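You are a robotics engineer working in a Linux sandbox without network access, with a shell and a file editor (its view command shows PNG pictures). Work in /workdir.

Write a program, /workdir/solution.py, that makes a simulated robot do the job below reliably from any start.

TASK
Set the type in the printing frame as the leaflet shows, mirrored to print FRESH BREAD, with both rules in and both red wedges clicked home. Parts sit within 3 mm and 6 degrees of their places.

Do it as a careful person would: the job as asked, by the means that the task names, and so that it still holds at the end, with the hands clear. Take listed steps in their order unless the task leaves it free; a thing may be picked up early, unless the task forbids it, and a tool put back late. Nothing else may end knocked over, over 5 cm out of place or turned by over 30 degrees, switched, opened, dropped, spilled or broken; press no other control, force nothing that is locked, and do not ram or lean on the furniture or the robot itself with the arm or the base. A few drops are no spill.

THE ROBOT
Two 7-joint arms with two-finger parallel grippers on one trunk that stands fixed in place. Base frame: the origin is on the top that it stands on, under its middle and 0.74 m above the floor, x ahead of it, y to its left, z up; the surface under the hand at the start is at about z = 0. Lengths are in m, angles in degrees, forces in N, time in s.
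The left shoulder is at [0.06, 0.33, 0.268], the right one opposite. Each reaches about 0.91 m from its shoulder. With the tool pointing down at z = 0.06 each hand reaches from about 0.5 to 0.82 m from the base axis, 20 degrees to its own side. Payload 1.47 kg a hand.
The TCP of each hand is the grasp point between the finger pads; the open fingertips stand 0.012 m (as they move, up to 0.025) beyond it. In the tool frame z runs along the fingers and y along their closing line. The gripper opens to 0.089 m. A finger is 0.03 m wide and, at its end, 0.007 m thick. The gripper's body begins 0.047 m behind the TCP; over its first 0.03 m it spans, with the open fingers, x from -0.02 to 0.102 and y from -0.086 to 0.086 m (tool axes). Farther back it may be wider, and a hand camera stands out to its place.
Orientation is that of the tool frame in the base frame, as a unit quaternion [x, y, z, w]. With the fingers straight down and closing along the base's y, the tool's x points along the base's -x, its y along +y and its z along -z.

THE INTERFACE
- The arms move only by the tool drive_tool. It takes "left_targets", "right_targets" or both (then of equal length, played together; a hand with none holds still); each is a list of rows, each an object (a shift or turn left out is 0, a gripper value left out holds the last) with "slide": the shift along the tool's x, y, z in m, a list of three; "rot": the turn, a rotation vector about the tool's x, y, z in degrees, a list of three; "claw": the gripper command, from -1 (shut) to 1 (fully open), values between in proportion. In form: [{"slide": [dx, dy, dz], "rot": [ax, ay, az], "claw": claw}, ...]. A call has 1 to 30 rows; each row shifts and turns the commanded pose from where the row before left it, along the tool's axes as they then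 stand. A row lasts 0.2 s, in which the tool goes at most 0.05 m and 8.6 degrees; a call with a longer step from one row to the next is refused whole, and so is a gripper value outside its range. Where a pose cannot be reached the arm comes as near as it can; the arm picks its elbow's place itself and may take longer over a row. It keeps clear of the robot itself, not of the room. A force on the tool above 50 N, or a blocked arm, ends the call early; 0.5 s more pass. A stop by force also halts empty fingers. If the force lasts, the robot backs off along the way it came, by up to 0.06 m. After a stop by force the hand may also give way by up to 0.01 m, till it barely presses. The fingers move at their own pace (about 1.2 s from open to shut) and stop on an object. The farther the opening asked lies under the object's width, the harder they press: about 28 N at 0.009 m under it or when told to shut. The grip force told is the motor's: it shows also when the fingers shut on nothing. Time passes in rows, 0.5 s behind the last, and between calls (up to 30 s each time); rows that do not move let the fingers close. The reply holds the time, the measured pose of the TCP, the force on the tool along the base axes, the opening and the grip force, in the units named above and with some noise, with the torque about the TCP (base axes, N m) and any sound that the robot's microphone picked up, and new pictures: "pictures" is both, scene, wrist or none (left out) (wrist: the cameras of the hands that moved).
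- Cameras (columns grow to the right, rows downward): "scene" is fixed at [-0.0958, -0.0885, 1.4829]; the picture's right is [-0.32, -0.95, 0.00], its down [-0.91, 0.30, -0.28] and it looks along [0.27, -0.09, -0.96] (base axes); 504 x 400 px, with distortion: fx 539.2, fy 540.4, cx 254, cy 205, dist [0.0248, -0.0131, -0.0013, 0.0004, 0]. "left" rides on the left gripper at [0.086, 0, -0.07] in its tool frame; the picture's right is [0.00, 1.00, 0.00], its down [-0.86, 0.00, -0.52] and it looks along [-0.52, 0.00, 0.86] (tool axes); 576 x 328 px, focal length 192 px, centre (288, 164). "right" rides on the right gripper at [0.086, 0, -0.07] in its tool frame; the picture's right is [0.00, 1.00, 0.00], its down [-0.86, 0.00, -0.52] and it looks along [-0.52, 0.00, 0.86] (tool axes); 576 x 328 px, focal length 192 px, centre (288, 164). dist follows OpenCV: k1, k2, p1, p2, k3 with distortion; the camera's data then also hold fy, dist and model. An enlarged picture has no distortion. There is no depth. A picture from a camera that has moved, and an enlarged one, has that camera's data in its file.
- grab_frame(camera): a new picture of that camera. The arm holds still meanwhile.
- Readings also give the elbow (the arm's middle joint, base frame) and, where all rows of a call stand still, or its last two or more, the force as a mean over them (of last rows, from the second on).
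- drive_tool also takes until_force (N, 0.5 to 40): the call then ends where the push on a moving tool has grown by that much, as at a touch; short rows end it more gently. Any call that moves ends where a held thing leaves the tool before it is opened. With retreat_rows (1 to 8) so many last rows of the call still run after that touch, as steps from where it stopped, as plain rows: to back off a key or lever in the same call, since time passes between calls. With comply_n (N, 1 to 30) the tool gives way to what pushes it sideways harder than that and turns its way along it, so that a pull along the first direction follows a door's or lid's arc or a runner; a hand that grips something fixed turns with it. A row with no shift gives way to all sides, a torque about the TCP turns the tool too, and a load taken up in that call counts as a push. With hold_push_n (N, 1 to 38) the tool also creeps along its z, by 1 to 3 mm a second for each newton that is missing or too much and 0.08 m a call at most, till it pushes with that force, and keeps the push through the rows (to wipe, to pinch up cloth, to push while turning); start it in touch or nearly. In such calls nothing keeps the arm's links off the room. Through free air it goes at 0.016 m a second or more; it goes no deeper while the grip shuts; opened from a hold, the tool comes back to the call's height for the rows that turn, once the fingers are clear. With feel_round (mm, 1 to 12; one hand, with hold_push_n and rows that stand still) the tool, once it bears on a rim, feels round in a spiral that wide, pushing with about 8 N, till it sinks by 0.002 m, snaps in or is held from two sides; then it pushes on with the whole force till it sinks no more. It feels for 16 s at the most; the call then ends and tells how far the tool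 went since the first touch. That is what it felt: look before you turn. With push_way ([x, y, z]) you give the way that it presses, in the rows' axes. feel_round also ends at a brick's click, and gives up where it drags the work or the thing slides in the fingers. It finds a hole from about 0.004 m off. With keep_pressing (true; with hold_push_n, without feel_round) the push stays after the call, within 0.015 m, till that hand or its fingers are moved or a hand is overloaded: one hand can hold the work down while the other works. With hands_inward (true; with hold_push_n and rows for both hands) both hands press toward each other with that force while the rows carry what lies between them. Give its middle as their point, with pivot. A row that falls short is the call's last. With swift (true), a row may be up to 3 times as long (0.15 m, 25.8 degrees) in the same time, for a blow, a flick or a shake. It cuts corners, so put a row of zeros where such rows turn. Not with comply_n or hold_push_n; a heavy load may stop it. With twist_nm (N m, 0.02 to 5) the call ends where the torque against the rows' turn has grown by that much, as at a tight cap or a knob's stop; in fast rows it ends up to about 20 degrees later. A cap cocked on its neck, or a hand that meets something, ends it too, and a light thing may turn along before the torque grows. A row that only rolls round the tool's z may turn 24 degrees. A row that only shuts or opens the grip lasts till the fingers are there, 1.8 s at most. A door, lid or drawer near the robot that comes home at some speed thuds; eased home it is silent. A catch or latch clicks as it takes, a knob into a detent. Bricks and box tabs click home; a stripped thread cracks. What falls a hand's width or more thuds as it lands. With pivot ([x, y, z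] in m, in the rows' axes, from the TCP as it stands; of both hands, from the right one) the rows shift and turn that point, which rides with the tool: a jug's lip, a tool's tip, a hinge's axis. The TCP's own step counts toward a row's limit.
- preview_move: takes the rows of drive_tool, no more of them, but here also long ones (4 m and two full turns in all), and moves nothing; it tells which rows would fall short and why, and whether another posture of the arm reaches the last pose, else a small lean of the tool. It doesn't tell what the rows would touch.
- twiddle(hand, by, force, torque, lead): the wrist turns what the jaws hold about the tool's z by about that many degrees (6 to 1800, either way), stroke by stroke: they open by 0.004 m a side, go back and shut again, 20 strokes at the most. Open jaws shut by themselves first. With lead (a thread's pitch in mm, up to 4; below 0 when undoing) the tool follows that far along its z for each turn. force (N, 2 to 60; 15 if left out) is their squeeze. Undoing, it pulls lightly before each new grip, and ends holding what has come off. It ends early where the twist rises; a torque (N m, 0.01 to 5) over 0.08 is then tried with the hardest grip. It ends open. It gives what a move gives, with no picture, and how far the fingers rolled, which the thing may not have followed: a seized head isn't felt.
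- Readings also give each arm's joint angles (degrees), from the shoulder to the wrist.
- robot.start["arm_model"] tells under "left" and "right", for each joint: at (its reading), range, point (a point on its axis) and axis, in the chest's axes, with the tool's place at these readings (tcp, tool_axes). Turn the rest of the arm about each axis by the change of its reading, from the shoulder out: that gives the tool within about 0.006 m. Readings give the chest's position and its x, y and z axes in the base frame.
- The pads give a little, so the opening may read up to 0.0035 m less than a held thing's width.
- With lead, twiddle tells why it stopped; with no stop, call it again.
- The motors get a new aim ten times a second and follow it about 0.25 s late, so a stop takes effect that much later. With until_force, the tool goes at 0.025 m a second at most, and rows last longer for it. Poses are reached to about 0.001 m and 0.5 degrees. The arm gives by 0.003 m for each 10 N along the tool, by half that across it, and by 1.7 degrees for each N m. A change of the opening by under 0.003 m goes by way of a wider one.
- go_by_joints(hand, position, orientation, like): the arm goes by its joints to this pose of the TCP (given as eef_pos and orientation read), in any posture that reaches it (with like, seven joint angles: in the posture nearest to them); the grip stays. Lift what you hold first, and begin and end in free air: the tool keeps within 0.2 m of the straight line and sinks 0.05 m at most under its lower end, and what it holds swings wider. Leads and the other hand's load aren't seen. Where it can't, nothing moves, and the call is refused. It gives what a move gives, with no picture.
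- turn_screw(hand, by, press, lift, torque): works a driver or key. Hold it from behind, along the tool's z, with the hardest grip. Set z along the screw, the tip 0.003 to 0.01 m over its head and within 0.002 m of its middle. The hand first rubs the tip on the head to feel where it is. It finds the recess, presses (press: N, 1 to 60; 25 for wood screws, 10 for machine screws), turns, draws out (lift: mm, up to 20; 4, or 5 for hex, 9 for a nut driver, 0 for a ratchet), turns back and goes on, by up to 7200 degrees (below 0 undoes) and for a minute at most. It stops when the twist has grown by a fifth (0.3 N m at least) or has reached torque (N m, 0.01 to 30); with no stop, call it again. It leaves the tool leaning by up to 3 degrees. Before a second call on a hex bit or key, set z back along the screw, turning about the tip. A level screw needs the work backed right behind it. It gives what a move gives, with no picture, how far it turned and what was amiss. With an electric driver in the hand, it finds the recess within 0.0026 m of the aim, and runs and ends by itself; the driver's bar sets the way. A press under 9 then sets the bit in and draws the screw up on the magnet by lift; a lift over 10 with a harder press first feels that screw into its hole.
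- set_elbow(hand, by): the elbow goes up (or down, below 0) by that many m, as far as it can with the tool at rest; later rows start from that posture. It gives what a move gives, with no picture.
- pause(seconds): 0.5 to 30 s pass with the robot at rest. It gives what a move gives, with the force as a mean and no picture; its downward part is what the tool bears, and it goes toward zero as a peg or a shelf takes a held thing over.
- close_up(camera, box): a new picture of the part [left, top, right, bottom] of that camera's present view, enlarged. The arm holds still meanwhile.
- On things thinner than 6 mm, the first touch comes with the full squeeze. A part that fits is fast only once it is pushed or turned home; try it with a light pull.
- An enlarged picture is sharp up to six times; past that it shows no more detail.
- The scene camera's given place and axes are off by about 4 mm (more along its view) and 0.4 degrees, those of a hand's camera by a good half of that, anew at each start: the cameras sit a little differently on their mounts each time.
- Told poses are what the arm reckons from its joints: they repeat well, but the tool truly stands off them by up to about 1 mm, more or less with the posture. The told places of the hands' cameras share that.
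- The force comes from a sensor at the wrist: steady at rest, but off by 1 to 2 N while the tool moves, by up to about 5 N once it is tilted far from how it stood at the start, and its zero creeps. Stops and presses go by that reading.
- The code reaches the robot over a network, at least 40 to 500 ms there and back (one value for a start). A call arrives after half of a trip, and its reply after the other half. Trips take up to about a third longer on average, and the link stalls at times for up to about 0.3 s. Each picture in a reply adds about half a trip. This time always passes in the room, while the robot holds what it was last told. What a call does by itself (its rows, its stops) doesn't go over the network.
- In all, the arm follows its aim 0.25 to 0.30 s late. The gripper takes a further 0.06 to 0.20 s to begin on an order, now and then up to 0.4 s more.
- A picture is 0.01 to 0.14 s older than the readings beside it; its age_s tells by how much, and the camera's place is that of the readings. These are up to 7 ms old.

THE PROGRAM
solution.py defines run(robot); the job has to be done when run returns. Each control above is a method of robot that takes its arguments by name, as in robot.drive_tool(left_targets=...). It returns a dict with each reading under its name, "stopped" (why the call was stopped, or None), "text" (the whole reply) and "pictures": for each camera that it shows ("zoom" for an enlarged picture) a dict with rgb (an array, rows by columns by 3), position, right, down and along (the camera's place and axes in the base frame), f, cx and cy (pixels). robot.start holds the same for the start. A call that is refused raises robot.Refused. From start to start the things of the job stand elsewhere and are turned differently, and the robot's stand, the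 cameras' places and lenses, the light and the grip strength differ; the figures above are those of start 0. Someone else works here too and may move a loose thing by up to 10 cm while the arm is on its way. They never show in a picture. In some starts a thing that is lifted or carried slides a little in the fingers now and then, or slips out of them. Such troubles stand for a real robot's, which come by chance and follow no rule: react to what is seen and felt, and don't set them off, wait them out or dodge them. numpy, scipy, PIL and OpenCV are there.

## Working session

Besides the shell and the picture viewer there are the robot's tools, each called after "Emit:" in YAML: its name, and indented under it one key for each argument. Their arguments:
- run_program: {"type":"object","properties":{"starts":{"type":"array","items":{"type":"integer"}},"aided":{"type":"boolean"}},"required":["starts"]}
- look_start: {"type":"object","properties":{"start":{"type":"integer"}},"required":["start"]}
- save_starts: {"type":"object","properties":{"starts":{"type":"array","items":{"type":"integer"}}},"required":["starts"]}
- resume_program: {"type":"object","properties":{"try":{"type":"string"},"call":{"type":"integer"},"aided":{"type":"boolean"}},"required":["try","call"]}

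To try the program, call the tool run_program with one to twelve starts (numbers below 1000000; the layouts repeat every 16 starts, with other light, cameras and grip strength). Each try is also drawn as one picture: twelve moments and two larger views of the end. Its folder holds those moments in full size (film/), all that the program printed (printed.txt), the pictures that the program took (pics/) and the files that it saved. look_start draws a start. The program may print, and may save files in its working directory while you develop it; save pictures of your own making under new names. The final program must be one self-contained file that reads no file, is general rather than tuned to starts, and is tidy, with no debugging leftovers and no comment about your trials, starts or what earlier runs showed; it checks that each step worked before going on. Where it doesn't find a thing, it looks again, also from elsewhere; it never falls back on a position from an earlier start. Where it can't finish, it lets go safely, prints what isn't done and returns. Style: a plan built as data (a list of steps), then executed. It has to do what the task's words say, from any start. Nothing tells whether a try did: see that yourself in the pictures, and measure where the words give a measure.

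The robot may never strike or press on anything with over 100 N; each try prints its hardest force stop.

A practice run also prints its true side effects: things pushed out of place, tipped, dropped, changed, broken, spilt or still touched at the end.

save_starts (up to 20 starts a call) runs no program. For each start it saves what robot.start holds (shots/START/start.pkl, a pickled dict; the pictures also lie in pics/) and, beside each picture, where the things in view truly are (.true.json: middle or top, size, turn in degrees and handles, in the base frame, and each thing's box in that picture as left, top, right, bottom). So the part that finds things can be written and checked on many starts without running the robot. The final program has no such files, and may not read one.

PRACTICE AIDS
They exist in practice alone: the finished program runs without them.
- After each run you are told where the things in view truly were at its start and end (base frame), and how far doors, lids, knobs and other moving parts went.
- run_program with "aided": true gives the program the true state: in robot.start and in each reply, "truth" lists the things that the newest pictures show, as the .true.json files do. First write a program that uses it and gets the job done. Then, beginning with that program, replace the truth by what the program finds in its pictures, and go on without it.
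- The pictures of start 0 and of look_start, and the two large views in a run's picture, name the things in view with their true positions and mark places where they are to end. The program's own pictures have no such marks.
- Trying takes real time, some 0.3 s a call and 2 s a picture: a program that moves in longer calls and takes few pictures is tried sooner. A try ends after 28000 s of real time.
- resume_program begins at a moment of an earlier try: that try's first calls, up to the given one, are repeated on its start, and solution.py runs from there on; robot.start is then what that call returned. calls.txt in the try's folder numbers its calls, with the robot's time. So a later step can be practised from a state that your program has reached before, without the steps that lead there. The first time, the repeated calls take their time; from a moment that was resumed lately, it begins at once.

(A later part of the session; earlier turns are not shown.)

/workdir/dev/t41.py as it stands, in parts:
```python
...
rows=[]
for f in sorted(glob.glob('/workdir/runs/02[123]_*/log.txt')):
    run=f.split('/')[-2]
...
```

Emit:
run_program:
  starts: [136,144,145,146,147,157,159,152]

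```text
start 136: the program ran to its end; ended at 696 s after 527 calls; force stops 0; side effects: none; picture: runs/024_start136/film.png
truly, at the start (base frame, m): letter f block middle [0.409, -0.292, 0.016], turned -177.0 degrees; letter r block middle [0.378, -0.502, 0.012], turned -10.0 degrees; letter e block middle [0.133, -0.04, 0.012], turned -122.0 degrees; letter s block middle [0.462, 0.024, 0.012], turned -98.0 degrees; letter h block middle [0.237, -0.331, 0.016], turned -92.0 degrees; letter b block middle [0.471, -0.081, 0.012], turned -40.0 degrees; letter r block middle [0.427, -0.392, 0.016], turned 130.0 degrees; letter e block middle [0.205, 0.496, 0.012], turned -115.0 degrees; letter a block middle [0.392, 0.157, 0.012], turned -30.0 degrees; letter d block middle [0.443, 0.395, 0.016], turned 161.0 degrees; line rule middle [0.131, 0.069, 0.012], turned 33.0 degrees; line rule middle [0.322, -0.159, 0.012], turned 0.0 degrees; locking wedge middle [0.311, -0.4, 0.015], turned 14.0 degrees; locking wedge middle [0.472, 0.157, 0.011], turned -116.0 degrees; leaflet middle [0.639, -0.041, 0.133], turned -94.0 degrees; letter k block middle [0.355, 0.253, 0.016], turned -88.0 degrees
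truly, at the end (base frame, m): letter f block middle [0.336, -0.069, 0.02], turned -90.0 degrees; letter r block middle [0.283, -0.04, 0.02], turned -90.0 degrees; letter e block middle [0.283, -0.01, 0.02], turned -90.0 degrees; letter s block middle [0.336, 0.021, 0.02], turned -90.0 degrees; letter h block middle [0.337, 0.051, 0.02], turned -90.0 degrees; letter b block middle [0.283, -0.071, 0.02], turned -90.0 degrees; letter r block middle [0.337, -0.039, 0.02], turned -90.0 degrees; letter e block middle [0.336, -0.009, 0.02], turned -90.0 degrees; letter a block middle [0.282, 0.021, 0.02], turned -90.0 degrees; letter d block middle [0.283, 0.054, 0.02], turned -90.0 degrees; line rule middle [0.24, -0.005, 0.02], turned -90.0 degrees; line rule middle [0.38, -0.005, 0.02], turned 90.0 degrees; locking wedge middle [0.337, 0.076, 0.019], turned 90.0 degrees; locking wedge middle [0.283, 0.081, 0.019], turned 90.0 degrees; letter o block middle [0.277, 0.397, 0.016], turned -90.0 degrees; type tray middle [0.355, 0.325, 0.006], turned -90.0 degrees
Trouble with the E in the far row: the E is no longer where it was.
FRESH BREAD is set and locked.

start 144: the program ran to its end; ended at 827 s after 545 calls; force stops 0; side effects: none; picture: runs/024_start144/film.png
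truly, at the start (base frame, m): letter f block middle [0.442, -0.507, 0.016], turned -84.0 degrees; letter r block middle [0.434, -0.594, 0.016], turned -112.0 degrees; letter e block middle [0.182, -0.511, 0.012], turned 30.0 degrees; letter s block middle [0.381, -0.049, 0.012], turned -71.0 degrees; letter h block middle [0.401, -0.713, 0.012], turned 143.0 degrees; letter b block middle [0.235, -0.379, 0.012], turned 166.0 degrees; letter r block middle [0.459, -0.452, 0.016], turned 77.0 degrees; letter e block middle [0.562, 0.123, 0.012], turned -136.0 degrees; letter a block middle [0.338, 0.131, 0.016], turned -49.0 degrees; letter d block middle [0.115, 0.099, 0.012], turned -110.0 degrees; line rule middle [0.187, -0.081, 0.012], turned 37.0 degrees; line rule middle [0.409, -0.343, 0.012], turned 25.0 degrees; locking wedge middle [0.117, -0.517, 0.011], turned 129.0 degrees; locking wedge middle [0.423, 0.158, 0.015], turned 42.0 degrees; letter k block middle [0.355, 0.053, 0.016], turned -88.0 degrees; type tray middle [0.355, 0.125, 0.006], turned -90.0 degrees
truly, at the end (base frame, m): letter f block middle [0.338, -0.269, 0.02], turned -90.0 degrees; letter r block middle [0.284, -0.24, 0.02], turned -90.0 degrees; letter e block middle [0.284, -0.21, 0.02], turned -90.0 degrees; letter s block middle [0.337, -0.18, 0.02], turned -90.0 degrees; letter h block middle [0.337, -0.149, 0.02], turned -90.0 degrees; letter b block middle [0.283, -0.271, 0.02], turned -90.0 degrees; letter r block middle [0.337, -0.24, 0.02], turned -90.0 degrees; letter e block middle [0.338, -0.209, 0.02], turned -90.0 degrees; letter a block middle [0.284, -0.179, 0.02], turned -90.0 degrees; letter d block middle [0.283, -0.146, 0.02], turned -90.0 degrees; line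 rule middle [0.38, -0.206, 0.02], turned 90.0 degrees; line rule middle [0.24, -0.206, 0.02], turned 90.0 degrees; locking wedge middle [0.283, -0.12, 0.019], turned -90.0 degrees; locking wedge middle [0.337, -0.124, 0.019], turned 90.0 degrees; type tray middle [0.355, -0.525, 0.006], turned -90.0 degrees; letter p block middle [0.355, -0.453, 0.016], turned -173.0 degrees
Trouble with the wedge in the near row: the fingers missed the wedge.
Trouble with the wedge in the near row: the fingers missed the wedge.
FRESH BREAD is set and locked.

start 145: the program ran to its end; ended at 673 s after 564 calls; force stops 0; side effects: none; picture: runs/024_start145/film.png
truly, at the start (base frame, m): letter f block middle [0.282, -0.174, 0.016], turned 6.0 degrees; letter r block middle [0.388, -0.096, 0.016], turned -56.0 degrees; letter e block middle [0.091, -0.215, 0.012], turned -79.0 degrees; letter s block middle [0.236, 0.473, 0.016], turned 41.0 degrees; letter h block middle [0.064, -0.082, 0.012], turned 158.0 degrees; letter b block middle [0.324, -0.38, 0.012], turned -49.0 degrees; letter r block middle [0.339, -0.266, 0.016], turned -22.0 degrees; letter e block middle [0.112, 0.452, 0.012], turned -14.0 degrees; letter a block middle [0.386, 0.421, 0.016], turned 59.0 degrees; letter d block middle [0.401, 0.562, 0.016], turned -56.0 degrees; line rule middle [0.395, 0.144, 0.012], turned -104.0 degrees; line rule middle [0.38, 0.01, 0.012], turned 3.0 degrees; locking wedge middle [0.515, -0.059, 0.011], turned 72.0 degrees; locking wedge middle [0.397, 0.514, 0.015], turned -88.0 degrees; leaflet middle [0.592, 0.223, 0.133], turned -86.0 degrees; letter o block middle [0.232, 0.558, 0.016], turned -86.0 degrees
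truly, at the end (base frame, m): letter f block middle [0.288, 0.081, 0.02], turned -90.0 degrees; letter r block middle [0.287, 0.11, 0.02], turned -90.0 degrees; letter e block middle [0.233, 0.14, 0.02], turned -90.0 degrees; letter s block middle [0.286, 0.17, 0.02], turned -90.0 degrees; letter h block middle [0.287, 0.201, 0.02], turned -90.0 degrees; letter b block middle [0.233, 0.079, 0.02], turned -90.0 degrees; letter r block middle [0.233, 0.11, 0.02], turned -90.0 degrees; letter e block middle [0.287, 0.141, 0.02], turned -90.0 degrees; letter a block middle [0.233, 0.171, 0.02], turned -90.0 degrees; letter d block middle [0.232, 0.204, 0.02], turned -90.0 degrees; line rule middle [0.33, 0.144, 0.02], turned -90.0 degrees; line rule middle [0.19, 0.144, 0.02], turned -90.0 degrees; locking wedge middle [0.233, 0.23, 0.019], turned 90.0 degrees; locking wedge middle [0.287, 0.226, 0.019], turned 90.0 degrees; letter o block middle [0.232, 0.558, 0.016], turned -86.0 degrees; type tray middle [0.315, 0.492, 0.006], turned -86.0 degrees
FRESH BREAD is set and locked.

start 146: the program ran to its end; ended at 657 s after 509 calls; force stops 0; side effects: none; picture: runs/024_start146/film.png
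truly, at the start (base frame, m): letter f block middle [0.442, -0.614, 0.016], turned -6.0 degrees; letter r block middle [0.295, -0.358, 0.012], turned 142.0 degrees; letter e block middle [0.446, -0.327, 0.012], turned 170.0 degrees; letter s block middle [0.133, -0.006, 0.012], turned 89.0 degrees; letter h block middle [0.521, -0.441, 0.012], turned 164.0 degrees; letter b block middle [0.306, -0.543, 0.016], turned -49.0 degrees; letter r block middle [0.516, -0.567, 0.015], turned -44.0 degrees; letter e block middle [0.291, 0.175, 0.016], turned 92.0 degrees; letter a block middle [0.29, 0.073, 0.016], turned -3.0 degrees; letter d block middle [0.191, 0.152, 0.016], turned 128.0 degrees; line rule middle [0.416, -0.034, 0.012], turned 2.0 degrees; line rule middle [0.475, -0.199, 0.012], turned -121.0 degrees; locking wedge middle [0.236, -0.365, 0.011], turned -87.0 degrees; letter p block middle [0.355, -0.453, 0.016], turned -173.0 degrees; type tray middle [0.355, -0.525, 0.006], turned -90.0 degrees; printed proof pad middle [0.64, -0.62, 0.003], turned -95.0 degrees
truly, at the end (base frame, m): letter f block middle [0.337, -0.269, 0.02], turned -90.0 degrees; letter r block middle [0.337, -0.24, 0.02], turned -90.0 degrees; letter e block middle [0.337, -0.209, 0.02], turned -90.0 degrees; letter s block middle [0.337, -0.18, 0.02], turned -90.0 degrees; letter h block middle [0.337, -0.15, 0.02], turned -90.0 degrees; letter b block middle [0.283, -0.271, 0.02], turned -90.0 degrees; letter r block middle [0.283, -0.24, 0.02], turned -90.0 degrees; letter e block middle [0.283, -0.21, 0.02], turned -90.0 degrees; letter a block middle [0.283, -0.179, 0.02], turned -90.0 degrees; letter d block middle [0.283, -0.146, 0.02], turned -90.0 degrees;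 line rule middle [0.38, -0.206, 0.02], turned -90.0 degrees; line rule middle [0.24, -0.206, 0.02], turned -90.0 degrees; locking wedge middle [0.337, -0.124, 0.019], turned 90.0 degrees; locking wedge middle [0.283, -0.119, 0.019], turned 90.0 degrees; type tray middle [0.358, -0.523, 0.006], turned -89.0 degrees; letter p block middle [0.357, -0.451, 0.016], turned -173.0 degrees
Trouble with the rule in the near slot: the rule is no longer where it was.
FRESH BREAD is set and locked.

start 147: the program ran to its end; ended at 752 s after 558 calls; force stops 0; side effects: none; picture: runs/024_start147/film.png
truly, at the start (base frame, m): letter f block middle [0.313, 0.028, 0.012], turned -178.0 degrees; letter r block middle [0.39, -0.133, 0.016], turned 114.0 degrees; letter e block middle [0.418, 0.078, 0.012], turned 51.0 degrees; letter s block middle [0.464, 0.236, 0.012], turned 179.0 degrees; letter h block middle [0.097, -0.118, 0.012], turned -134.0 degrees; letter b block middle [0.47, -0.303, 0.012], turned -153.0 degrees; letter r block middle [0.265, -0.169, 0.016], turned -169.0 degrees; letter e block middle [0.434, 0.585, 0.016], turned 111.0 degrees; letter a block middle [0.238, 0.508, 0.016], turned -105.0 degrees; letter d block middle [0.272, 0.364, 0.012], turned -7.0 degrees; line rule middle [0.405, 0.339, 0.012], turned 153.0 degrees; line rule middle [0.142, 0.083, 0.012], turned 77.0 degrees; locking wedge middle [0.202, -0.279, 0.011], turned -74.0 degrees; locking wedge middle [0.182, 0.206, 0.011], turned -56.0 degrees; letter p block middle [0.355, -0.053, 0.016], turned -173.0 degrees; type tray middle [0.355, -0.125, 0.006], turned -90.0 degrees
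truly, at the end (base frame, m): letter f block middle [0.337, 0.131, 0.02], turned -90.0 degrees; letter r block middle [0.283, 0.16, 0.02], turned -90.0 degrees; letter e block middle [0.283, 0.191, 0.02], turned -90.0 degrees; letter s block middle [0.336, 0.221, 0.02], turned -90.0 degrees; letter h block middle [0.337, 0.251, 0.02], turned -90.0 degrees; letter b block middle [0.283, 0.129, 0.02], turned -90.0 degrees; letter r block middle [0.337, 0.16, 0.02], turned -90.0 degrees; letter e block middle [0.337, 0.191, 0.02], turned -90.0 degrees; letter a block middle [0.284, 0.222, 0.02], turned -90.0 degrees; letter d block middle [0.283, 0.254, 0.02], turned -90.0 degrees; line rule middle [0.38, 0.195, 0.02], turned 90.0 degrees; line rule middle [0.24, 0.194, 0.02], turned 90.0 degrees; locking wedge middle [0.283, 0.28, 0.019], turned -90.0 degrees; locking wedge middle [0.337, 0.276, 0.019], turned -90.0 degrees; letter o block middle [0.261, 0.604, 0.016], turned -89.0 degrees; type tray middle [0.341, 0.533, 0.006], turned -89.0 degrees
Trouble with the R in the far row: the R is no longer where it was.
FRESH BREAD is set and locked.

start 157: the program ran to its end; ended at 613 s after 500 calls; force stops 0; side effects: none; picture: runs/024_start157/film.png
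truly, at the start (base frame, m): letter f block middle [0.51, -0.353, 0.012], turned -55.0 degrees; letter r block middle [0.114, -0.482, 0.012], turned 87.0 degrees; letter e block middle [0.436, -0.081, 0.012], turned 154.0 degrees; letter s block middle [0.6, 0.204, 0.012], turned 177.0 degrees; letter h block middle [0.29, -0.34, 0.016], turned 55.0 degrees; letter b block middle [0.384, -0.421, 0.016], turned 97.0 degrees; letter r block middle [0.201, -0.376, 0.012], turned -91.0 degrees; letter e block middle [0.11, 0.149, 0.012], turned -120.0 degrees; letter a block middle [0.458, 0.309, 0.016], turned 170.0 degrees; letter d block middle [0.457, 0.202, 0.016], turned 79.0 degrees; line rule middle [0.46, 0.025, 0.012], turned -26.0 degrees; line rule middle [0.406, -0.262, 0.012], turned 163.0 degrees; locking wedge middle [0.14, -0.236, 0.011], turned -101.0 degrees; locking wedge middle [0.179, -0.07, 0.011], turned 170.0 degrees; letter k block middle [0.355, 0.153, 0.016], turned -88.0 degrees; letter p block middle [0.355, -0.353, 0.016], turned -173.0 degrees
truly, at the end (base frame, m): letter f block middle [0.337, -0.169, 0.02], turned -90.0 degrees; letter r block middle [0.337, -0.14, 0.02], turned -90.0 degrees; letter e block middle [0.337, -0.109, 0.02], turned -90.0 degrees; letter s block middle [0.337, -0.08, 0.02], turned -90.0 degrees; letter h block middle [0.336, -0.049, 0.02], turned -90.0 degrees; letter b block middle [0.284, -0.171, 0.02], turned -90.0 degrees; letter r block middle [0.283, -0.14, 0.02], turned -90.0 degrees; letter e block middle [0.283, -0.109, 0.02], turned -90.0 degrees; letter a block middle [0.283, -0.078, 0.02], turned -90.0 degrees; letter d block middle [0.283, -0.046, 0.02], turned -90.0 degrees; line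 rule middle [0.24, -0.106, 0.02], turned -90.0 degrees; line rule middle [0.38, -0.107, 0.02], turned -90.0 degrees; locking wedge middle [0.283, -0.019, 0.019], turned -90.0 degrees; locking wedge middle [0.337, -0.024, 0.019], turned -90.0 degrees; type tray middle [0.355, -0.425, 0.006], turned -90.0 degrees; letter p block middle [0.355, -0.353, 0.016], turned -173.0 degrees
FRESH BREAD is set and locked.

start 159: the program ran to its end; ended at 874 s after 640 calls; force stops 0; side effects: none; picture: runs/024_start159/film.png
truly, at the start (base frame, m): letter f block middle [0.081, -0.541, 0.012], turned 84.0 degrees; letter r block middle [0.405, -0.244, 0.012], turned 103.0 degrees; letter e block middle [0.313, -0.608, 0.012], turned -73.0 degrees; letter s block middle [0.415, -0.014, 0.012], turned -87.0 degrees; letter h block middle [0.006, -0.435, 0.012], turned 50.0 degrees; letter b block middle [0.203, -0.619, 0.012], turned 28.0 degrees; letter r block middle [0.425, -0.339, 0.015], turned 86.0 degrees; letter e block middle [0.338, 0.301, 0.016], turned -139.0 degrees; letter a block middle [0.216, 0.413, 0.012], turned 103.0 degrees; letter d block middle [0.038, 0.093, 0.012], turned 107.0 degrees; line rule middle [0.044, -0.16, 0.012], turned -74.0 degrees; line rule middle [0.379, -0.124, 0.012], turned -56.0 degrees; locking wedge middle [0.308, -0.508, 0.015], turned 81.0 degrees; locking wedge middle [0.417, 0.211, 0.011], turned -173.0 degrees; leaflet middle [0.561, -0.096, 0.133], turned -91.0 degrees; letter k block middle [0.255, 0.153, 0.016], turned -88.0 degrees
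truly, at the end (base frame, m): letter f block middle [0.237, -0.169, 0.02], turned -90.0 degrees; letter r block middle [0.237, -0.14, 0.02], turned -90.0 degrees; letter e block middle [0.237, -0.109, 0.02], turned -90.0 degrees; letter s block middle [0.237, -0.08, 0.02], turned -90.0 degrees; letter h block middle [0.237, -0.049, 0.02], turned -90.0 degrees; letter b block middle [0.183, -0.171, 0.02], turned -90.0 degrees; letter r block middle [0.183, -0.14, 0.02], turned -90.0 degrees; letter e block middle [0.183, -0.11, 0.02], turned -90.0 degrees; letter a block middle [0.183, -0.079, 0.02], turned -91.0 degrees; letter d block middle [0.182, -0.046, 0.02], turned -90.0 degrees; line rule middle [0.14, -0.105, 0.02], turned -90.0 degrees; line rule middle [0.281, -0.106, 0.02], turned -90.0 degrees; locking wedge middle [0.183, -0.02, 0.019], turned -90.0 degrees; locking wedge middle [0.237, -0.024, 0.019], turned 90.0 degrees; type tray middle [0.255, -0.425, 0.006], turned -90.0 degrees; letter p block middle [0.255, -0.353, 0.016], turned -173.0 degrees
Trouble with the H in the far row: the fingers missed the H.
FRESH BREAD is set and locked.

start 152: the program ran to its end; ended at 801 s after 530 calls; force stops 0; side effects: none; picture: runs/024_start152/film.png
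truly, at the start (base frame, m): letter f block middle [0.409, -0.292, 0.016], turned -177.0 degrees; letter r block middle [0.378, -0.502, 0.012], turned -10.0 degrees; letter s block middle [0.462, 0.024, 0.012], turned -98.0 degrees; letter h block middle [0.237, -0.331, 0.016], turned -92.0 degrees; letter b block middle [0.471, -0.081, 0.012], turned -40.0 degrees; letter r block middle [0.427, -0.393, 0.016], turned 130.0 degrees; letter e block middle [0.206, 0.496, 0.012], turned -115.0 degrees; letter a block middle [0.392, 0.157, 0.012], turned -30.0 degrees; letter d block middle [0.443, 0.395, 0.016], turned 161.0 degrees; line rule middle [0.131, 0.068, 0.012], turned 33.0 degrees; line rule middle [0.322, -0.159, 0.012], turned 0.0 degrees; locking wedge middle [0.311, -0.4, 0.015], turned 14.0 degrees; locking wedge middle [0.472, 0.156, 0.011], turned -116.0 degrees; type tray middle [0.332, -0.314, 0.006], turned -93.0 degrees; leaflet middle [0.639, -0.041, 0.133], turned -94.0 degrees; letter p block middle [0.336, -0.242, 0.016], turned -176.0 degrees
truly, at the end (base frame, m): letter f block middle [0.337, -0.069, 0.02], turned -90.0 degrees; letter r block middle [0.282, -0.04, 0.02], turned -90.0 degrees; letter e block middle [0.283, -0.01, 0.02], turned -90.0 degrees; letter s block middle [0.337, 0.02, 0.02], turned -90.0 degrees; letter h block middle [0.338, 0.05, 0.02], turned -90.0 degrees; letter b block middle [0.283, -0.071, 0.02], turned -90.0 degrees; letter r block middle [0.337, -0.04, 0.02], turned -90.0 degrees; letter e block middle [0.337, -0.009, 0.02], turned -90.0 degrees; letter a block middle [0.283, 0.021, 0.02], turned -90.0 degrees; letter d block middle [0.283, 0.054, 0.02], turned -90.0 degrees; line rule middle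 [0.24, -0.007, 0.02], turned -90.0 degrees; line rule middle [0.38, -0.007, 0.02], turned 90.0 degrees; locking wedge middle [0.337, 0.076, 0.019], turned 90.0 degrees; locking wedge middle [0.283, 0.08, 0.019], turned 90.0 degrees; letter o block middle [0.277, 0.397, 0.016], turned -90.0 degrees; type tray middle [0.355, 0.325, 0.006], turned -90.0 degrees
FRESH BREAD is set and locked.
```

```bash
cd /workdir/runs; grep -c feel_round 024_*/log.txt; grep -h -B1 feel_round 024_*/log.txt | cut -c1-260; for s in 144 146 159; do echo "=========== $s"; cut -c1-230 024_start$s/log.txt | grep -v -e "identify.*None" | grep -B7 -A8 "^## Trouble"; done; cd ../dev; sed -i 's/02\[123\]_/024_/' t41.py; python3 t41.py
```

```text
024_start136/log.txt:0
024_start144/log.txt:0
024_start145/log.txt:0
024_start146/log.txt:0
024_start147/log.txt:1
024_start152/log.txt:0
024_start157/log.txt:0
024_start159/log.txt:0
    drive 10 {'until_force': 8} <0.3375 0.2260 0.0534 y-89.5 t179.5> F [0.3, 0.1, 0.3] w 0.0359 row 7 (left hand): TOUCH 
    drive 3 {'hold_push_n': 8, 'feel_round': 2.5} <0.3359 0.2258 0.0441 y-90.2 t178.7> F [0.5, 0.2, 1.3] w 0.0359 row 3 (left hand): it sank and bears again, or is held from two sides ['the left tool went since the first touch: [-0.0016, -0.0003, -0.0001]']
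=========== 144
  < sits_well (right, the wedge in the far row) -> True
> set_part (the wedge in the near row) t=600 cpu=34 sw [21, 113]
    straighten right [-158.4, 64.3, 135.6, 133.2, -50.7, 89.4, 44.5] -> [-79.9, -38.3, 19.2, 137.4, 14.8, 64.8, -12.7] 4.3s None
> find_parts (None) t=610 cpu=34 sw [21, 19]
> pick (Move(0.8 right Hold(kind='wedge', face='foot', turn=0, pitch=0, slant=0, depth=0.007, slide=0.0) <0.1175 -0.5193 0.0014 y128.9 t0.0> <0.2825 -0.1199 0.0080 y-89.8 t0.0>)) t=610 cpu=34 sw [21, 19]
  < identify (right, wedge, [ 0.12 -0.52  0.  ]) -> Part(wedge <0.1175 -0.5183 0.0005 y128.7 t0.2>)
    drive 7 {'until_force': 6} <0.1213 -0.5238 0.0479 y128.6 t179.7> F [-0.3, -0.5, -0.3] w 0.0473  
## Trouble with the wedge in the near row: the fingers missed the wedge.
> find_parts ([ 0.12 -0.52  0.  ]) t=621 cpu=35 sw [21, 21]
> examine (wedge, [ 0.12 -0.52  0.  ]) t=626 cpu=35 sw [21, 25]
    fallen wedge [123, 124, 125, 126] 0.990 foot <0.1172 -0.5179 -0.0002 y128.8 t0.3> | foot 0.990 t1, foot 0.990 t1, foot 0.990 t0, foot 0.990 t0, left side 0.985 t1, left side 0.984 t2, left side 0.984 t1
    unreachable right [-74.13   0.21   0.09 164.29] -> [ -73.81    0.19    0.04 -157.42    0.      0.     -0.  ]
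> pick (Move(2.6 right Hold(kind='wedge', face='foot', turn=180, pitch=0, slant=0, depth=0.007, slide=0.0) <0.1172 -0.5179 -0.0002 y128.8 t0.0> <0.2825 -0.1199 0.0080 y-89.8 t0.0>)) t=644 cpu=42 sw [21, 35]
  < identify (right, wedge, [ 0.12 -0.52 -0.  ]) -> Part(wedge <0.1171 -0.5175 0.0005 y128.7 t0.1>)
    drive 7 {'until_force': 6} <0.1213 -0.5219 0.0568 y-51.1 t179.9> F [-0.2, -0.3, -0.3] w 0.0462  
## Trouble with the wedge in the near row: the fingers missed the wedge.
> find_parts ([ 0.12 -0.52 -0.  ]) t=672 cpu=42 sw [21, 22]
> examine (wedge, [ 0.12 -0.52  0.  ]) t=679 cpu=43 sw [21, 13]
    fallen wedge [130, 131, 132, 133] 0.991 foot <0.1172 -0.5180 -0.0001 y128.9 t0.3> | foot 0.991 t0, foot 0.991 t0, foot 0.991 t2, foot 0.991 t2, left side 0.987 t0, left side 0.987 t0, left side 0.986 t0
> pick (Move(3.1 right Hold(kind='wedge', face='foot', turn=0, pitch=-12, slant=0, depth=0.007, slide=0.0) <0.1172 -0.5180 -0.0001 y128.9 t0.0> <0.2825 -0.1199 0.0080 y-89.8 t0.0>)) t=696 cpu=49 sw [21, 53]
  < identify (right, wedge, [ 0.12 -0.52 -0.  ]) -> Part(wedge <0.1175 -0.5182 0.0003 y128.9 t0.1>)
    drive 7 {'until_force': 6} <0.1248 -0.5277 0.0393 y129.1 t168.1> F [-0.1, -0.5, 0.0] w 0.0473  
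> insert (right, the wedge in the near row) t=717 cpu=49 sw [21, 28]
    fit sight_load wedge pic 135 [ 2.31  0.23 -0.86] [-0.16 -0.01  0.2 ] sup 0.64
=========== 146
    fit sight_frame frame pic 133 [-0.4   0.09 -0.18] [-0.03  0.09 -0.19] sup 0.84
    fit shows_seated rule pic 134 [ 0.06 -0.41  1.37] [-0.45 -0.63  0.06] sup 1.00
  < sits_well (left, the rule in the far slot) -> True
> set_part (the rule in the near slot) t=582 cpu=33 sw [14, 19]
> find_parts (None) t=582 cpu=33 sw [14, 19]
    straighten left [-2.6, -48.1, -36.4, 136.1, -33.7, 72.9, 29.6] -> [-80.7, -38.6, 19.6, 137.8, 15.6, 64.6, -13.2] 2.4s None
> pick (Move(0.3 right Hold(kind='rule', face='foot', turn=0, pitch=0, slant=0, depth=0.007, slide=0.0) <0.4753 -0.1996 -0.0000 y-120.6 t0.0> <0.2388 -0.2062 0.0080 y-89.8 t0.0>)) t=594 cpu=33 sw [20, 19]
## Trouble with the rule in the near slot: the rule is no longer where it was.
> find_parts ([ 0.48 -0.2  -0.  ]) t=599 cpu=33 sw [20, 53]
  < identify (right, type, [ 0.45 -0.29  0.  ]) -> Part(rule <0.4580 -0.2640 -0.0020 y60.0 t1.0>)
> pick (Move(0.4 right Hold(kind='rule', face='foot', turn=0, pitch=0, slant=0, depth=0.007, slide=0.0) <0.4580 -0.2640 -0.0020 y-120.0 t0.0> <0.2388 -0.2062 0.0080 y-89.8 t0.0>)) t=604 cpu=34 sw [20, 49]
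    drive 7 {'until_force': 6} <0.4584 -0.2639 0.0373 y-120.4 t179.8> F [0.2, -0.3, 0.5] w 0.0227  
> insert (right, the rule in the near slot) t=617 cpu=34 sw [20, 51]
    fit sight_load rule pic 140 [-0.53 -0.09  0.3 ] [-0.02 -0.21  0.15] sup 0.94
    fit sight_frame frame pic 141 [-0.28  0.28  0.19] [-0.08 -0.03 -0.04] sup 0.85
    drive 4 {'until_force': 6} <0.2396 -0.2065 0.0596 y-90.2 t179.6> F [0.2, -0.3, 0.2] w 0.012  
=========== 159
> pick (Move(4.7 right Hold(kind='H', face='foot', turn=0, pitch=-12, slant=0, depth=0.007, slide=0.0) <0.0021 -0.4353 -0.0023 y50.4 t0.0> <0.2363 -0.0484 0.0080 y-89.6 t0.0>)) t=271 cpu=28 sw [14, 29]
  < identify (right, type, [ 0.   -0.44 -0.  ]) -> Part(H <0.0055 -0.4343 -0.0003 y50.3 t0.4>)
    drive 3 {} <-0.0038 -0.4451 0.0692 y50.5 t168.2> F [0.0, -0.1, 0.2] w 0.0469  ["right hand out of reach, approached as far as the arm can: row 2 (row 2: the arm would meet the robot's body; short by 0.007 m and 0.0 degrees)"]
    drive 3 {} <-0.0039 -0.4451 0.0694 y50.5 t168.3> F [-0.1, -0.1, 0.3] w 0.0469  ["right hand out of reach, approached as far as the arm can: row 1 (row 1: the arm would meet the robot's body; short by 0.003 m and 0.0 degrees)"]
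    drive 3 {} <-0.0039 -0.4451 0.0694 y50.5 t168.3> F [0.0, 0.0, 0.3] w 0.0469  ["right hand out of reach, approached as far as the arm can: row 1 (row 1: the arm would meet the robot's body; short by 0.004 m and 0.0 degrees)"]
    drive 3 {} <-0.0039 -0.4451 0.0694 y50.5 t168.3> F [-0.1, 0.0, 0.3] w 0.0469  ["right hand out of reach, approached as far as the arm can: row 1 (row 1: the arm would meet the robot's body; short by 0.004 m and 0.0 degrees)"]
    drive 12 {'until_force': 6} <-0.0039 -0.4451 0.0694 y50.5 t168.3> F [0.0, 0.0, 0.3] w 0.0469  
## Trouble with the H in the far row: the fingers missed the H.
> find_parts ([ 0.   -0.44 -0.  ]) t=285 cpu=28 sw [14, 42]
  < identify (right, type, [0.26 0.16 0.  ]) -> Part(K <0.2537 0.1546 0.0018 y-87.7 t0.6>)
  < identify (right, type, [0.17 0.3  0.  ]) -> Part(O <0.1744 0.2988 0.0024 y90.2 t0.2>)
> examine (type, [ 0.21 -0.35  0.  ]) t=294 cpu=31 sw [14, 15]
    fallen H [115, 116, 117] 0.409 foot <0.2451 -0.3540 0.0032 y-170.8 t19.6> | foot 0.409 t20, foot 0.405 t18, left side 0.400 t9, right side 0.399 t9, left side 0.362 t2, right side 0.360 t3, foot 0.350 t5
> examine (type, [ 0.17 -0.33  0.  ]) t=312 cpu=37 sw [14, 74]
    fallen H [118, 119] 0.311 right side <0.1802 -0.3069 -0.0006 y-90.6 t1.0> | foot 0.339 t18, foot 0.318 t15, right side 0.311 t1, left side 0.311 t1, left side 0.307 t3, right side 0.306 t3, left side 0.304 t3
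> examine (type, [ 0.21 -0.34  0.  ]) t=331 cpu=42 sw [14, 29]
letter far ok  39 y mean -0.53 sd 0.31 [-1.18 -0.92 -0.46 -0.2  -0.01] Fx 0.02 seated [-0.97 -0.89 -0.48  0.06  0.16]
letter far hit 1 y mean 0.23 sd 0.00 [0.23 0.23 0.23 0.23 0.23] Fx 0.30 seated [-1.03 -1.03 -1.03 -1.03 -1.03]
letter near ok  40 y mean 0.10 sd 0.34 [-0.64 -0.41  0.12  0.54  0.79] Fx 0.04 seated [-0.43 -0.26  0.08  0.67  0.77]
wedge far ok  8 y mean -0.35 sd 0.20 [-0.67 -0.54 -0.38 -0.09  0.04] Fx 0.17 seated [-0.35 -0.32 -0.28 -0.24 -0.23]
wedge near ok  8 y mean 0.16 sd 0.32 [-0.51 -0.3   0.3   0.44  0.48] Fx -0.02 seated [-0.29 -0.03  0.32  1.    1.25]
rule far ok  8 y mean 0.13 sd 0.23 [-0.36 -0.09  0.13  0.36  0.37] Fx -0.03 seated [-1.12 -0.57  0.03  0.47  0.55]
rule near ok  8 y mean 0.05 sd 0.21 [-0.23 -0.21  0.09  0.27  0.3 ] Fx -0.04 seated [-0.56 -0.37 -0.01  0.31  0.45]
left yaw- far 4 hits 1 y -0.61 seated -0.45
left yaw- near 9 hits 0 y 0.24 seated 0.09
left yaw+ far 8 hits 0 y -0.56 seated -0.27
left yaw+ near 9 hits 0 y -0.08 seated 0.12
right yaw- far 22 hits 0 y -0.52 seated -0.54
right yaw- near 16 hits 0 y 0.17 seated 0.24
right yaw+ far 6 hits 0 y -0.36 seated -0.46
right yaw+ near 6 hits 0 y -0.02 seated 0.08
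```

```bash
cd /workdir/runs; cut -c1-200 024_start146/log.txt | grep -A4 -e "^> pick" -e "^> put_down" | grep -v -e "fit s" -e "^--" -e "settle" | head -90
```

```text
> pick (Move(0.5 right Hold(kind='F', face='foot', turn=180, pitch=0, slant=0, depth=0.007, slide=0.0) <0.4409 -0.6155 0.0027 y-5.9 t0.0> <0.3359 -0.2692 0.0080 y-89.8 t0.0>)) t=112 cpu=19 sw [19, 3]
  < identify (right, type, [ 0.44 -0.62  0.  ]) -> Part(F <0.4410 -0.6136 0.0044 y-5.9 t0.1>)
    drive 6 {'until_force': 6} <0.4379 -0.6137 0.0412 y173.6 t179.5> F [0.3, 0.3, 0.2] w 0.0475  
> insert (right, the F in the far row) t=122 cpu=19 sw [19, 4]
> pick (Move(0.3 right Hold(kind='R', face='foot', turn=0, pitch=0, slant=0, depth=0.007, slide=0.0) <0.2916 -0.3588 -0.0024 y142.1 t0.0> <0.3358 -0.2398 0.0080 y-89.8 t0.0>)) t=140 cpu=20 sw [19, 22]
  < identify (right, type, [ 0.29 -0.36 -0.  ]) -> Part(R <0.2936 -0.3583 0.0006 y142.0 t0.1>)
    drive 6 {'until_force': 6} <0.2940 -0.3587 0.0373 y142.1 t179.7> F [0.3, 0.2, 0.0] w 0.0473  
> insert (right, the R in the far row) t=151 cpu=20 sw [19, 0]
> pick (Move(0.2 right Hold(kind='E', face='foot', turn=0, pitch=0, slant=0, depth=0.007, slide=0.0) <0.4463 -0.3296 -0.0021 y170.2 t0.0> <0.3357 -0.2092 0.0080 y-89.8 t0.0>)) t=170 cpu=22 sw [19, 12]
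  < identify (right, type, [ 0.45 -0.33 -0.  ]) -> Part(E <0.4446 -0.3272 0.0004 y170.1 t0.3>)
    drive 6 {'until_force': 6} <0.4470 -0.3270 0.0371 y170.2 t179.7> F [0.2, 0.1, 0.0] w 0.0473  
> insert (right, the E in the far row) t=183 cpu=22 sw [19, 12]
> pick (Move(3.8 right Hold(kind='S', face='foot', turn=90, pitch=0, slant=0, depth=0.007, slide=0.0) <0.1307 -0.0073 -0.0012 y89.4 t0.0> <0.1700 -0.0600 0.0000 y-0.0 t0.0>)) t=199 cpu=22 sw [19, 6]
  < identify (right, type, [ 0.13 -0.01 -0.  ]) -> Part(S <0.1322 -0.0072 0.0002 y89.2 t0.2>)
    drive 7 {'until_force': 6} <0.1317 -0.0068 0.0367 y179.3 t179.6> F [0.3, 0.1, 0.0] w 0.0408  
> put_down (right, <0.1700 -0.0600 0.0000 y-0.0 t0.0>) t=212 cpu=22 sw [19, 41]
    drive 15 {'until_force': 4} <0.1699 -0.0596 0.0371 y89.7 t180.0> F [0.4, 0.2, 0.7] w 0.0295 row 14 (right hand): TOUCH 
> find_parts (None) t=223 cpu=23 sw [19, 48]
> pick (Move(0.9 right Hold(kind='S', face='foot', turn=180, pitch=0, slant=0, depth=0.007, slide=0.0) <0.1700 -0.0600 0.0000 y-0.0 t0.0> <0.3356 -0.1797 0.0080 y-89.8 t0.0>)) t=223 cpu=23 sw [19, 48]
  < identify (right, type, [ 0.17 -0.06  0.  ]) -> Part(S <0.1695 -0.0606 0.0004 y0.0 t0.2>)
    drive 7 {'until_force': 6} <0.1681 -0.0608 0.0366 y-179.8 t179.5> F [0.4, 0.1, 0.1] w 0.0467  
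> insert (right, the S in the far row) t=234 cpu=23 sw [19, 32]
> pick (Move(5.2 right Hold(kind='H', face='foot', turn=90, pitch=12, slant=0, depth=0.007, slide=0.0) <0.5217 -0.4436 -0.0014 y164.4 t0.0> <0.3800 -0.3600 0.0000 y-0.0 t0.0>)) t=252 cpu=25 sw [19, 27
  < identify (right, type, [ 0.52 -0.44 -0.  ]) -> Part(H <0.5196 -0.4410 -0.0000 y164.1 t0.6>)
    drive 7 {'until_force': 6} <0.5186 -0.4459 0.0367 y-105.7 t168.0> F [0.3, 0.0, 0.1] w 0.0408  
> put_down (right, <0.3800 -0.3600 0.0000 y-0.0 t0.0>) t=267 cpu=26 sw [19, 2]
    drive 14 {'until_force': 4} <0.3802 -0.3550 0.0370 y89.9 t168.0> F [0.5, 0.2, 0.2] w 0.0295 row 13 (right hand): TOUCH 
> find_parts (None) t=281 cpu=26 sw [19, 22]
> pick (Move(0.7 right Hold(kind='H', face='foot', turn=180, pitch=0, slant=0, depth=0.007, slide=0.0) <0.3800 -0.3600 0.0000 y-0.0 t0.0> <0.3356 -0.1496 0.0080 y-89.8 t0.0>)) t=281 cpu=26 sw [19, 22]
  < identify (right, type, [ 0.38 -0.36  0.  ]) -> Part(H <0.3796 -0.3599 0.0004 y0.0 t0.4>)
    drive 7 {'until_force': 6} <0.3781 -0.3605 0.0375 y179.8 t179.8> F [0.3, 0.0, 0.1] w 0.0467  
> insert (right, the H in the far row) t=292 cpu=26 sw [19, 5]
> pick (Move(0.5 right Hold(kind='B', face='foot', turn=180, pitch=0, slant=0, depth=0.007, slide=0.0) <0.3044 -0.5417 0.0017 y-48.9 t0.0> <0.2819 -0.2717 0.0080 y-89.8 t0.0>)) t=309 cpu=27 sw [19, 29
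  < identify (right, type, [ 0.3  -0.54  0.  ]) -> Part(B <0.3049 -0.5427 0.0041 y-48.7 t0.4>)
    drive 6 {'until_force': 6} <0.3037 -0.5419 0.0414 y131.5 t179.9> F [0.3, 0.0, 0.0] w 0.0473  
> insert (right, the B in the near row) t=323 cpu=27 sw [19, 19]
> pick (Move(1.7 right Hold(kind='R', face='foot', turn=180, pitch=0, slant=0, depth=0.007, slide=0.0) <0.5166 -0.5685 0.0015 y-43.2 t8.7> <0.2818 -0.2401 0.0080 y-89.8 t0.0>)) t=339 cpu=28 sw [19, 18
    sketch R [100] {'height': 0.0005} 0.973 foot <0.5158 -0.5662 0.0019 y-43.1 t8.7>
    drive 6 {'until_force': 6} <0.5098 -0.5658 0.0379 y136.6 t171.5> F [0.3, 0.1, 0.1] w 0.0473  
> insert (right, the R in the near row) t=350 cpu=28 sw [19, 1]
> pick (Move(0.7 right Hold(kind='E', face='foot', turn=180, pitch=0, slant=0, depth=0.007, slide=0.0) <0.2894 0.1756 0.0026 y91.6 t0.0> <0.2817 -0.2096 0.0080 y-89.8 t0.0>)) t=369 cpu=28 sw [19, 18]
  < identify (right, type, [0.29 0.18 0.  ]) -> Part(E <0.2900 0.1746 0.0039 y91.6 t0.4>)
    drive 7 {'until_force': 6} <0.2901 0.1724 0.0408 y-88.4 t179.7> F [0.3, 0.1, 0.2] w 0.0473  
> insert (right, the E in the near row) t=383 cpu=29 sw [19, 34]
> pick (Move(0.8 left Hold(kind='A', face='foot', turn=180, pitch=0, slant=0, depth=0.007, slide=0.0) <0.2870 0.0728 0.0000 y-2.7 t5.5> <0.2816 -0.1783 0.0080 y-89.8 t0.0>)) t=407 cpu=29 sw [19, 29]
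  < identify (left, type, [0.29 0.07 0.  ]) -> Part(A <0.2897 0.0725 0.0041 y-3.2 t0.2>)
    drive 7 {'until_force': 6} <0.2898 0.0723 0.0403 y176.8 t179.5> F [0.1, 0.0, 0.2] w 0.0475  
> insert (left, the A in the near row) t=420 cpu=29 sw [80, 29]
> pick (Move(1.1 left Hold(kind='D', face='foot', turn=0, pitch=0, slant=0, depth=0.007, slide=0.0) <0.1884 0.1521 0.0022 y128.8 t0.0> <0.2816 -0.1459 0.0080 y-89.8 t0.0>)) t=447 cpu=30 sw [19, 29]
  < identify (left, type, [0.19 0.15 0.  ]) -> Part(D <0.1899 0.1516 0.0043 y128.1 t0.4>)
    drive 7 {'until_force': 6} <0.1903 0.1507 0.0407 y128.2 t179.7> F [0.1, 0.2, 0.0] w 0.0473  
> insert (left, the D in the near row) t=460 cpu=30 sw [30, 29]
> pick (Move(1.9 right Hold(kind='wedge', face='foot', turn=0, pitch=0, slant=0, depth=0.007, slide=0.0) <0.2360 -0.3653 0.0010 y93.5 t0.0> <0.3355 -0.1238 0.0080 y-89.8 t0.0>)) t=485 cpu=31 sw [20, 2
  < identify (right, wedge, [ 0.24 -0.37  0.  ]) -> Part(wedge <0.2348 -0.3653 0.0004 y93.6 t0.1>)
    drive 6 {'until_force': 6} <0.2351 -0.3718 0.0394 y93.5 t179.9> F [0.3, 0.0, 0.4] w 0.0473  
> insert (right, the wedge in the far row) t=497 cpu=31 sw [20, 60]
> pick (Move(8.2 left Hold(kind='wedge', face='foot', turn=180, pitch=12, slant=0, depth=0.007, slide=0.0) <0.0785 0.0904 0.0005 y-159.5 t0.0> <0.2815 -0.1195 0.0080 y-89.8 t0.0>)) t=524 cpu=31 sw [20
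  < identify (left, wedge, [0.08 0.09 0.  ]) -> Part(wedge <0.0776 0.0910 0.0006 y20.5 t0.4>)
    drive 7 {'until_force': 6} <0.0888 0.0949 0.0393 y20.3 t168.1> F [0.0, -0.1, -0.3] w 0.0473  
> insert (left, the wedge in the near row) t=538 cpu=32 sw [11, 19]
> pick (Move(0.2 left Hold(kind='rule', face='foot', turn=180, pitch=0, slant=0, depth=0.007, slide=0.0) <0.4156 -0.0350 -0.0009 y2.2 t0.0> <0.3789 -0.2059 0.0080 y-89.8 t0.0>)) t=552 cpu=32 sw [17, 1
    drive 6 {'until_force': 6} <0.4145 -0.0338 0.0375 y-178.3 t179.9> F [0.0, 0.0, 0.1] w 0.0232  
> insert (left, the rule in the far slot) t=564 cpu=32 sw [38, 19]
> pick (Move(0.3 right Hold(kind='rule', face='foot', turn=0, pitch=0, slant=0, depth=0.007, slide=0.0) <0.4753 -0.1996 -0.0000 y-120.6 t0.0> <0.2388 -0.2062 0.0080 y-89.8 t0.0>)) t=594 cpu=33 sw [20,
## Trouble with the rule in the near slot: the rule is no longer where it was.
> find_parts ([ 0.48 -0.2  -0.  ]) t=599 cpu=33 sw [20, 53]
  < identify (right, type, [ 0.45 -0.29  0.  ]) -> Part(rule <0.4580 -0.2640 -0.0020 y60.0 t1.0>)
> pick (Move(0.4 right Hold(kind='rule', face='foot', turn=0, pitch=0, slant=0, depth=0.007, slide=0.0) <0.4580 -0.2640 -0.0020 y-120.0 t0.0> <0.2388 -0.2062 0.0080 y-89.8 t0.0>)) t=604 cpu=34 sw [20,
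    drive 7 {'until_force': 6} <0.4584 -0.2639 0.0373 y-120.4 t179.8> F [0.2, -0.3, 0.5] w 0.0227  
> insert (right, the rule in the near slot) t=617 cpu=34 sw [20, 51]
```

```bash
cd /workdir/runs; cut -c1-250 024_start159/log.txt | grep -v -e "identify.*None" | grep -A50 "^## Trouble" | head -70; cut -c1-250 024_start159/log.txt | grep -B3 -A3 "unreachable" | head -60
```

```text
## Trouble with the H in the far row: the fingers missed the H.
> find_parts ([ 0.   -0.44 -0.  ]) t=285 cpu=28 sw [14, 42]
  < identify (right, type, [0.26 0.16 0.  ]) -> Part(K <0.2537 0.1546 0.0018 y-87.7 t0.6>)
  < identify (right, type, [0.17 0.3  0.  ]) -> Part(O <0.1744 0.2988 0.0024 y90.2 t0.2>)
> examine (type, [ 0.21 -0.35  0.  ]) t=294 cpu=31 sw [14, 15]
    fallen H [115, 116, 117] 0.409 foot <0.2451 -0.3540 0.0032 y-170.8 t19.6> | foot 0.409 t20, foot 0.405 t18, left side 0.400 t9, right side 0.399 t9, left side 0.362 t2, right side 0.360 t3, foot 0.350 t5
> examine (type, [ 0.17 -0.33  0.  ]) t=312 cpu=37 sw [14, 74]
    fallen H [118, 119] 0.311 right side <0.1802 -0.3069 -0.0006 y-90.6 t1.0> | foot 0.339 t18, foot 0.318 t15, right side 0.311 t1, left side 0.311 t1, left side 0.307 t3, right side 0.306 t3, left side 0.304 t3
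> examine (type, [ 0.21 -0.34  0.  ]) t=331 cpu=42 sw [14, 29]
    fallen H [120, 121, 122] 0.553 far end <0.2013 -0.3690 0.0042 y82.6 t2.2> | far end 0.562 t3, near end 0.560 t3, far end 0.553 t2, near end 0.551 t2, foot 0.366 t15, foot 0.366 t15, foot 0.335 t5
> examine (type, [ 0.17 -0.39  0.  ]) t=346 cpu=48 sw [14, 19]
    fallen H [123, 124, 125] 0.550 top <0.1634 -0.4171 0.0063 y177.0 t1.7> | left side 0.555 t10, right side 0.555 t11, top 0.550 t2, top 0.550 t2, right side 0.535 t4, left side 0.534 t4, far end 0.530 t6
  < identify (right, type, [ 0.26 -0.35  0.  ]) -> Part(P <0.2554 -0.3547 0.0042 y-172.9 t0.5>)
> examine (type, [ 0.59 -0.77  0.  ]) t=376 cpu=58 sw [14, 17]
    unreachable right [0.21 0.36 0.32 0.02] -> [ -40.06    0.68    0.13 -139.94    0.      0.      0.  ]
    fallen H [149, 150] 0.494 right side <0.5513 -0.7808 0.0104 y-11.5 t23.4> | right side 0.494 t23, left side 0.492 t22, near end 0.463 t14, far end 0.461 t14, near end 0.418 t3, far end 0.414 t3, right side 0.409 t3
  < identify (right, type, [ 0.01 -0.44  0.  ]) -> Part(H <0.0020 -0.4353 -0.0021 y50.5 t0.7>)
> examine (type, [ 0.26 -0.45  0.  ]) t=405 cpu=63 sw [14, 27]
> pick (Move(6.5 right Hold(kind='H', face='foot', turn=0, pitch=-24, slant=0, depth=0.007, slide=0.0) <0.0020 -0.4353 -0.0021 y50.5 t0.0> <0.2900 -0.2700 0.0000 y90.0 t0.0>)) t=405 cpu=63 sw [14, 27]
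  < identify (right, type, [ 0.   -0.44 -0.  ]) -> Part(H <0.0058 -0.4346 -0.0000 y50.3 t0.4>)
    drive 7 {'until_force': 6} <-0.0013 -0.4444 0.0366 y50.6 t155.9> F [-0.3, -0.2, -0.3] w 0.0469  
> put_down (right, <0.2900 -0.2700 0.0000 y90.0 t0.0>) t=421 cpu=63 sw [14, 6]
    drive 15 {'until_force': 4} <0.2905 -0.2813 0.0367 y89.7 t156.0> F [0.3, 0.0, 0.8] w 0.036 row 14 (right hand): TOUCH 
> find_parts (None) t=434 cpu=63 sw [14, 41]
> pick (Move(0.5 right Hold(kind='H', face='foot', turn=0, pitch=0, slant=0, depth=0.007, slide=0.0) <0.2900 -0.2700 0.0000 y90.0 t0.0> <0.2363 -0.0484 0.0080 y-89.6 t0.0>)) t=434 cpu=63 sw [14, 41]
  < identify (right, type, [ 0.29 -0.27  0.  ]) -> Part(H <0.2905 -0.2696 -0.0000 y89.8 t0.2>)
    drive 7 {'until_force': 6} <0.2908 -0.2711 0.0361 y89.9 t179.7> F [0.0, -0.3, 0.5] w 0.0465  
> insert (right, the H in the far row) t=444 cpu=63 sw [14, 38]
    fit sight_load H pic 159 [-0.64 -0.11 -0.18] [-0.41  1.01  0.08] sup 0.75
    fit sight_frame frame pic 160 [-0.23  0.79 -0.  ] [-0.26  0.06 -0.03] sup 0.86
    drive 4 {'until_force': 6} <0.2377 -0.0438 0.0592 y-89.7 t179.0> F [0.0, -0.4, 0.3] w 0.036  
    settle [-0.04 -0.26 -0.31] [ 0.31 -0.02 -0.04] 0.8s
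    drive 10 {'until_force': 8} <0.2371 -0.0429 0.0473 y-89.7 t179.0> F [-0.1, -0.2, 0.3] w 0.036  
    drive 4 {'until_force': 5} <0.2369 -0.0470 0.0475 y-89.7 t179.0> F [0.6, -0.2, 0.5] w 0.036  
    drive 7 {'until_force': 4} <0.2369 -0.0472 0.0445 y-89.7 t179.0> F [-0.1, -0.3, 1.2] w 0.036 row 5 (right hand): TOUCH 
  < insert  -> Part(H <0.2367 -0.0488 0.0079 y-89.6 t0.6>)
    fit sight_frame frame pic 161 [-0.03  0.6   0.02] [-0.23 -0.01 -0.03] sup 0.85
    fit shows_seated H pic 162 [-0.73 -0.02  0.67] [0.3  0.71 0.16] sup 1.00
  < sits_well (right, the H in the far row) -> True
> set_part (the B in the near row) t=466 cpu=65 sw [14, 32]
> find_parts (None) t=466 cpu=65 sw [14, 32]
> pick (Move(1.1 right Hold(kind='B', face='foot', turn=0, pitch=0, slant=0, depth=0.007, slide=0.0) <0.2017 -0.6203 -0.0019 y28.0 t0.0> <0.1832 -0.1708 0.0080 y-89.6 t0.0>)) t=466 cpu=65 sw [14, 32]
  < identify (right, type, [ 0.2  -0.62 -0.  ]) -> Part(B <0.2030 -0.6196 0.0001 y28.1 t0.3>)
    drive 6 {'until_force': 6} <0.2020 -0.6205 0.0360 y28.1 t179.5> F [0.2, -0.5, 0.2] w 0.0469  
> insert (right, the B in the near row) t=482 cpu=65 sw [14, 2]
    fit sight_load B pic 164 [ 0.2   0.18 -0.57] [0.15 0.37 0.08] sup 0.92
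    fit sight_frame frame pic 165 [-0.32 -0.26  0.01] [-0.01  0.01  0.  ] sup 0.99
    drive 4 {'until_force': 6} <0.1830 -0.1656 0.0600 y-89.6 t179.2> F [-0.3, -0.5, 0.2] w 0.036  
    settle [-0.24  0.2  -0.93] [ 0.17 -0.28 -0.  ] 0.9s
    drive 10 {'until_force': 8} <0.1830 -0.1656 0.0479 y-89.7 t179.3> F [-0.1, 0.0, 0.3] w 0.036  
    drive 4 {'until_force': 5} <0.1826 -0.1683 0.0475 y-89.7 t179.3> F [0.7, 0.1, 0.3] w 0.036  
  < identify (right, type, [ 0.5 -0.5  0. ]) -> None
  < identify (right, type, [ 0.57 -0.5   0.  ]) -> None
> examine (type, [ 0.59 -0.77  0.  ]) t=376 cpu=58 sw [14, 17]
    unreachable right [0.21 0.36 0.32 0.02] -> [ -40.06    0.68    0.13 -139.94    0.      0.      0.  ]
    fallen H [149, 150] 0.494 right side <0.5513 -0.7808 0.0104 y-11.5 t23.4> | right side 0.494 t23, left side 0.492 t22, near end 0.463 t14, far end 0.461 t14, near end 0.418 t3, far end 0.414 t3, right side 0.409 t3
  < identify (right, type, [ 0.01 -0.44  0.  ]) -> Part(H <0.0020 -0.4353 -0.0021 y50.5 t0.7>)
> examine (type, [ 0.26 -0.45  0.  ]) t=405 cpu=63 sw [14, 27]
--
  < sits_well (right, the E in the near row) -> True
> set_part (the A in the near row) t=622 cpu=69 sw [20, 46]
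> find_parts (None) t=622 cpu=69 sw [20, 46]
    unreachable left [55.21  0.36  0.32  0.12] -> [28.86  0.18  0.03 74.45  0.    0.    0.  ]
> pick (Move(4.7 left Hold(kind='A', face='foot', turn=0, pitch=0, slant=0, depth=0.007, slide=0.0) <0.2147 0.4153 -0.0014 y103.3 t0.0> <0.1825 -0.0773 0.0080 y-89.6 t0.0>)) t=627 cpu=69 sw [20, 7]
  < identify (left, type, [ 0.21  0.42 -0.  ]) -> Part(A <0.2168 0.4136 -0.0003 y102.8 t0.2>)
    drive 7 {'until_force': 6} <0.2163 0.4136 0.0361 y102.7 t179.8> F [0.0, 0.5, 0.1] w 0.0469  
```

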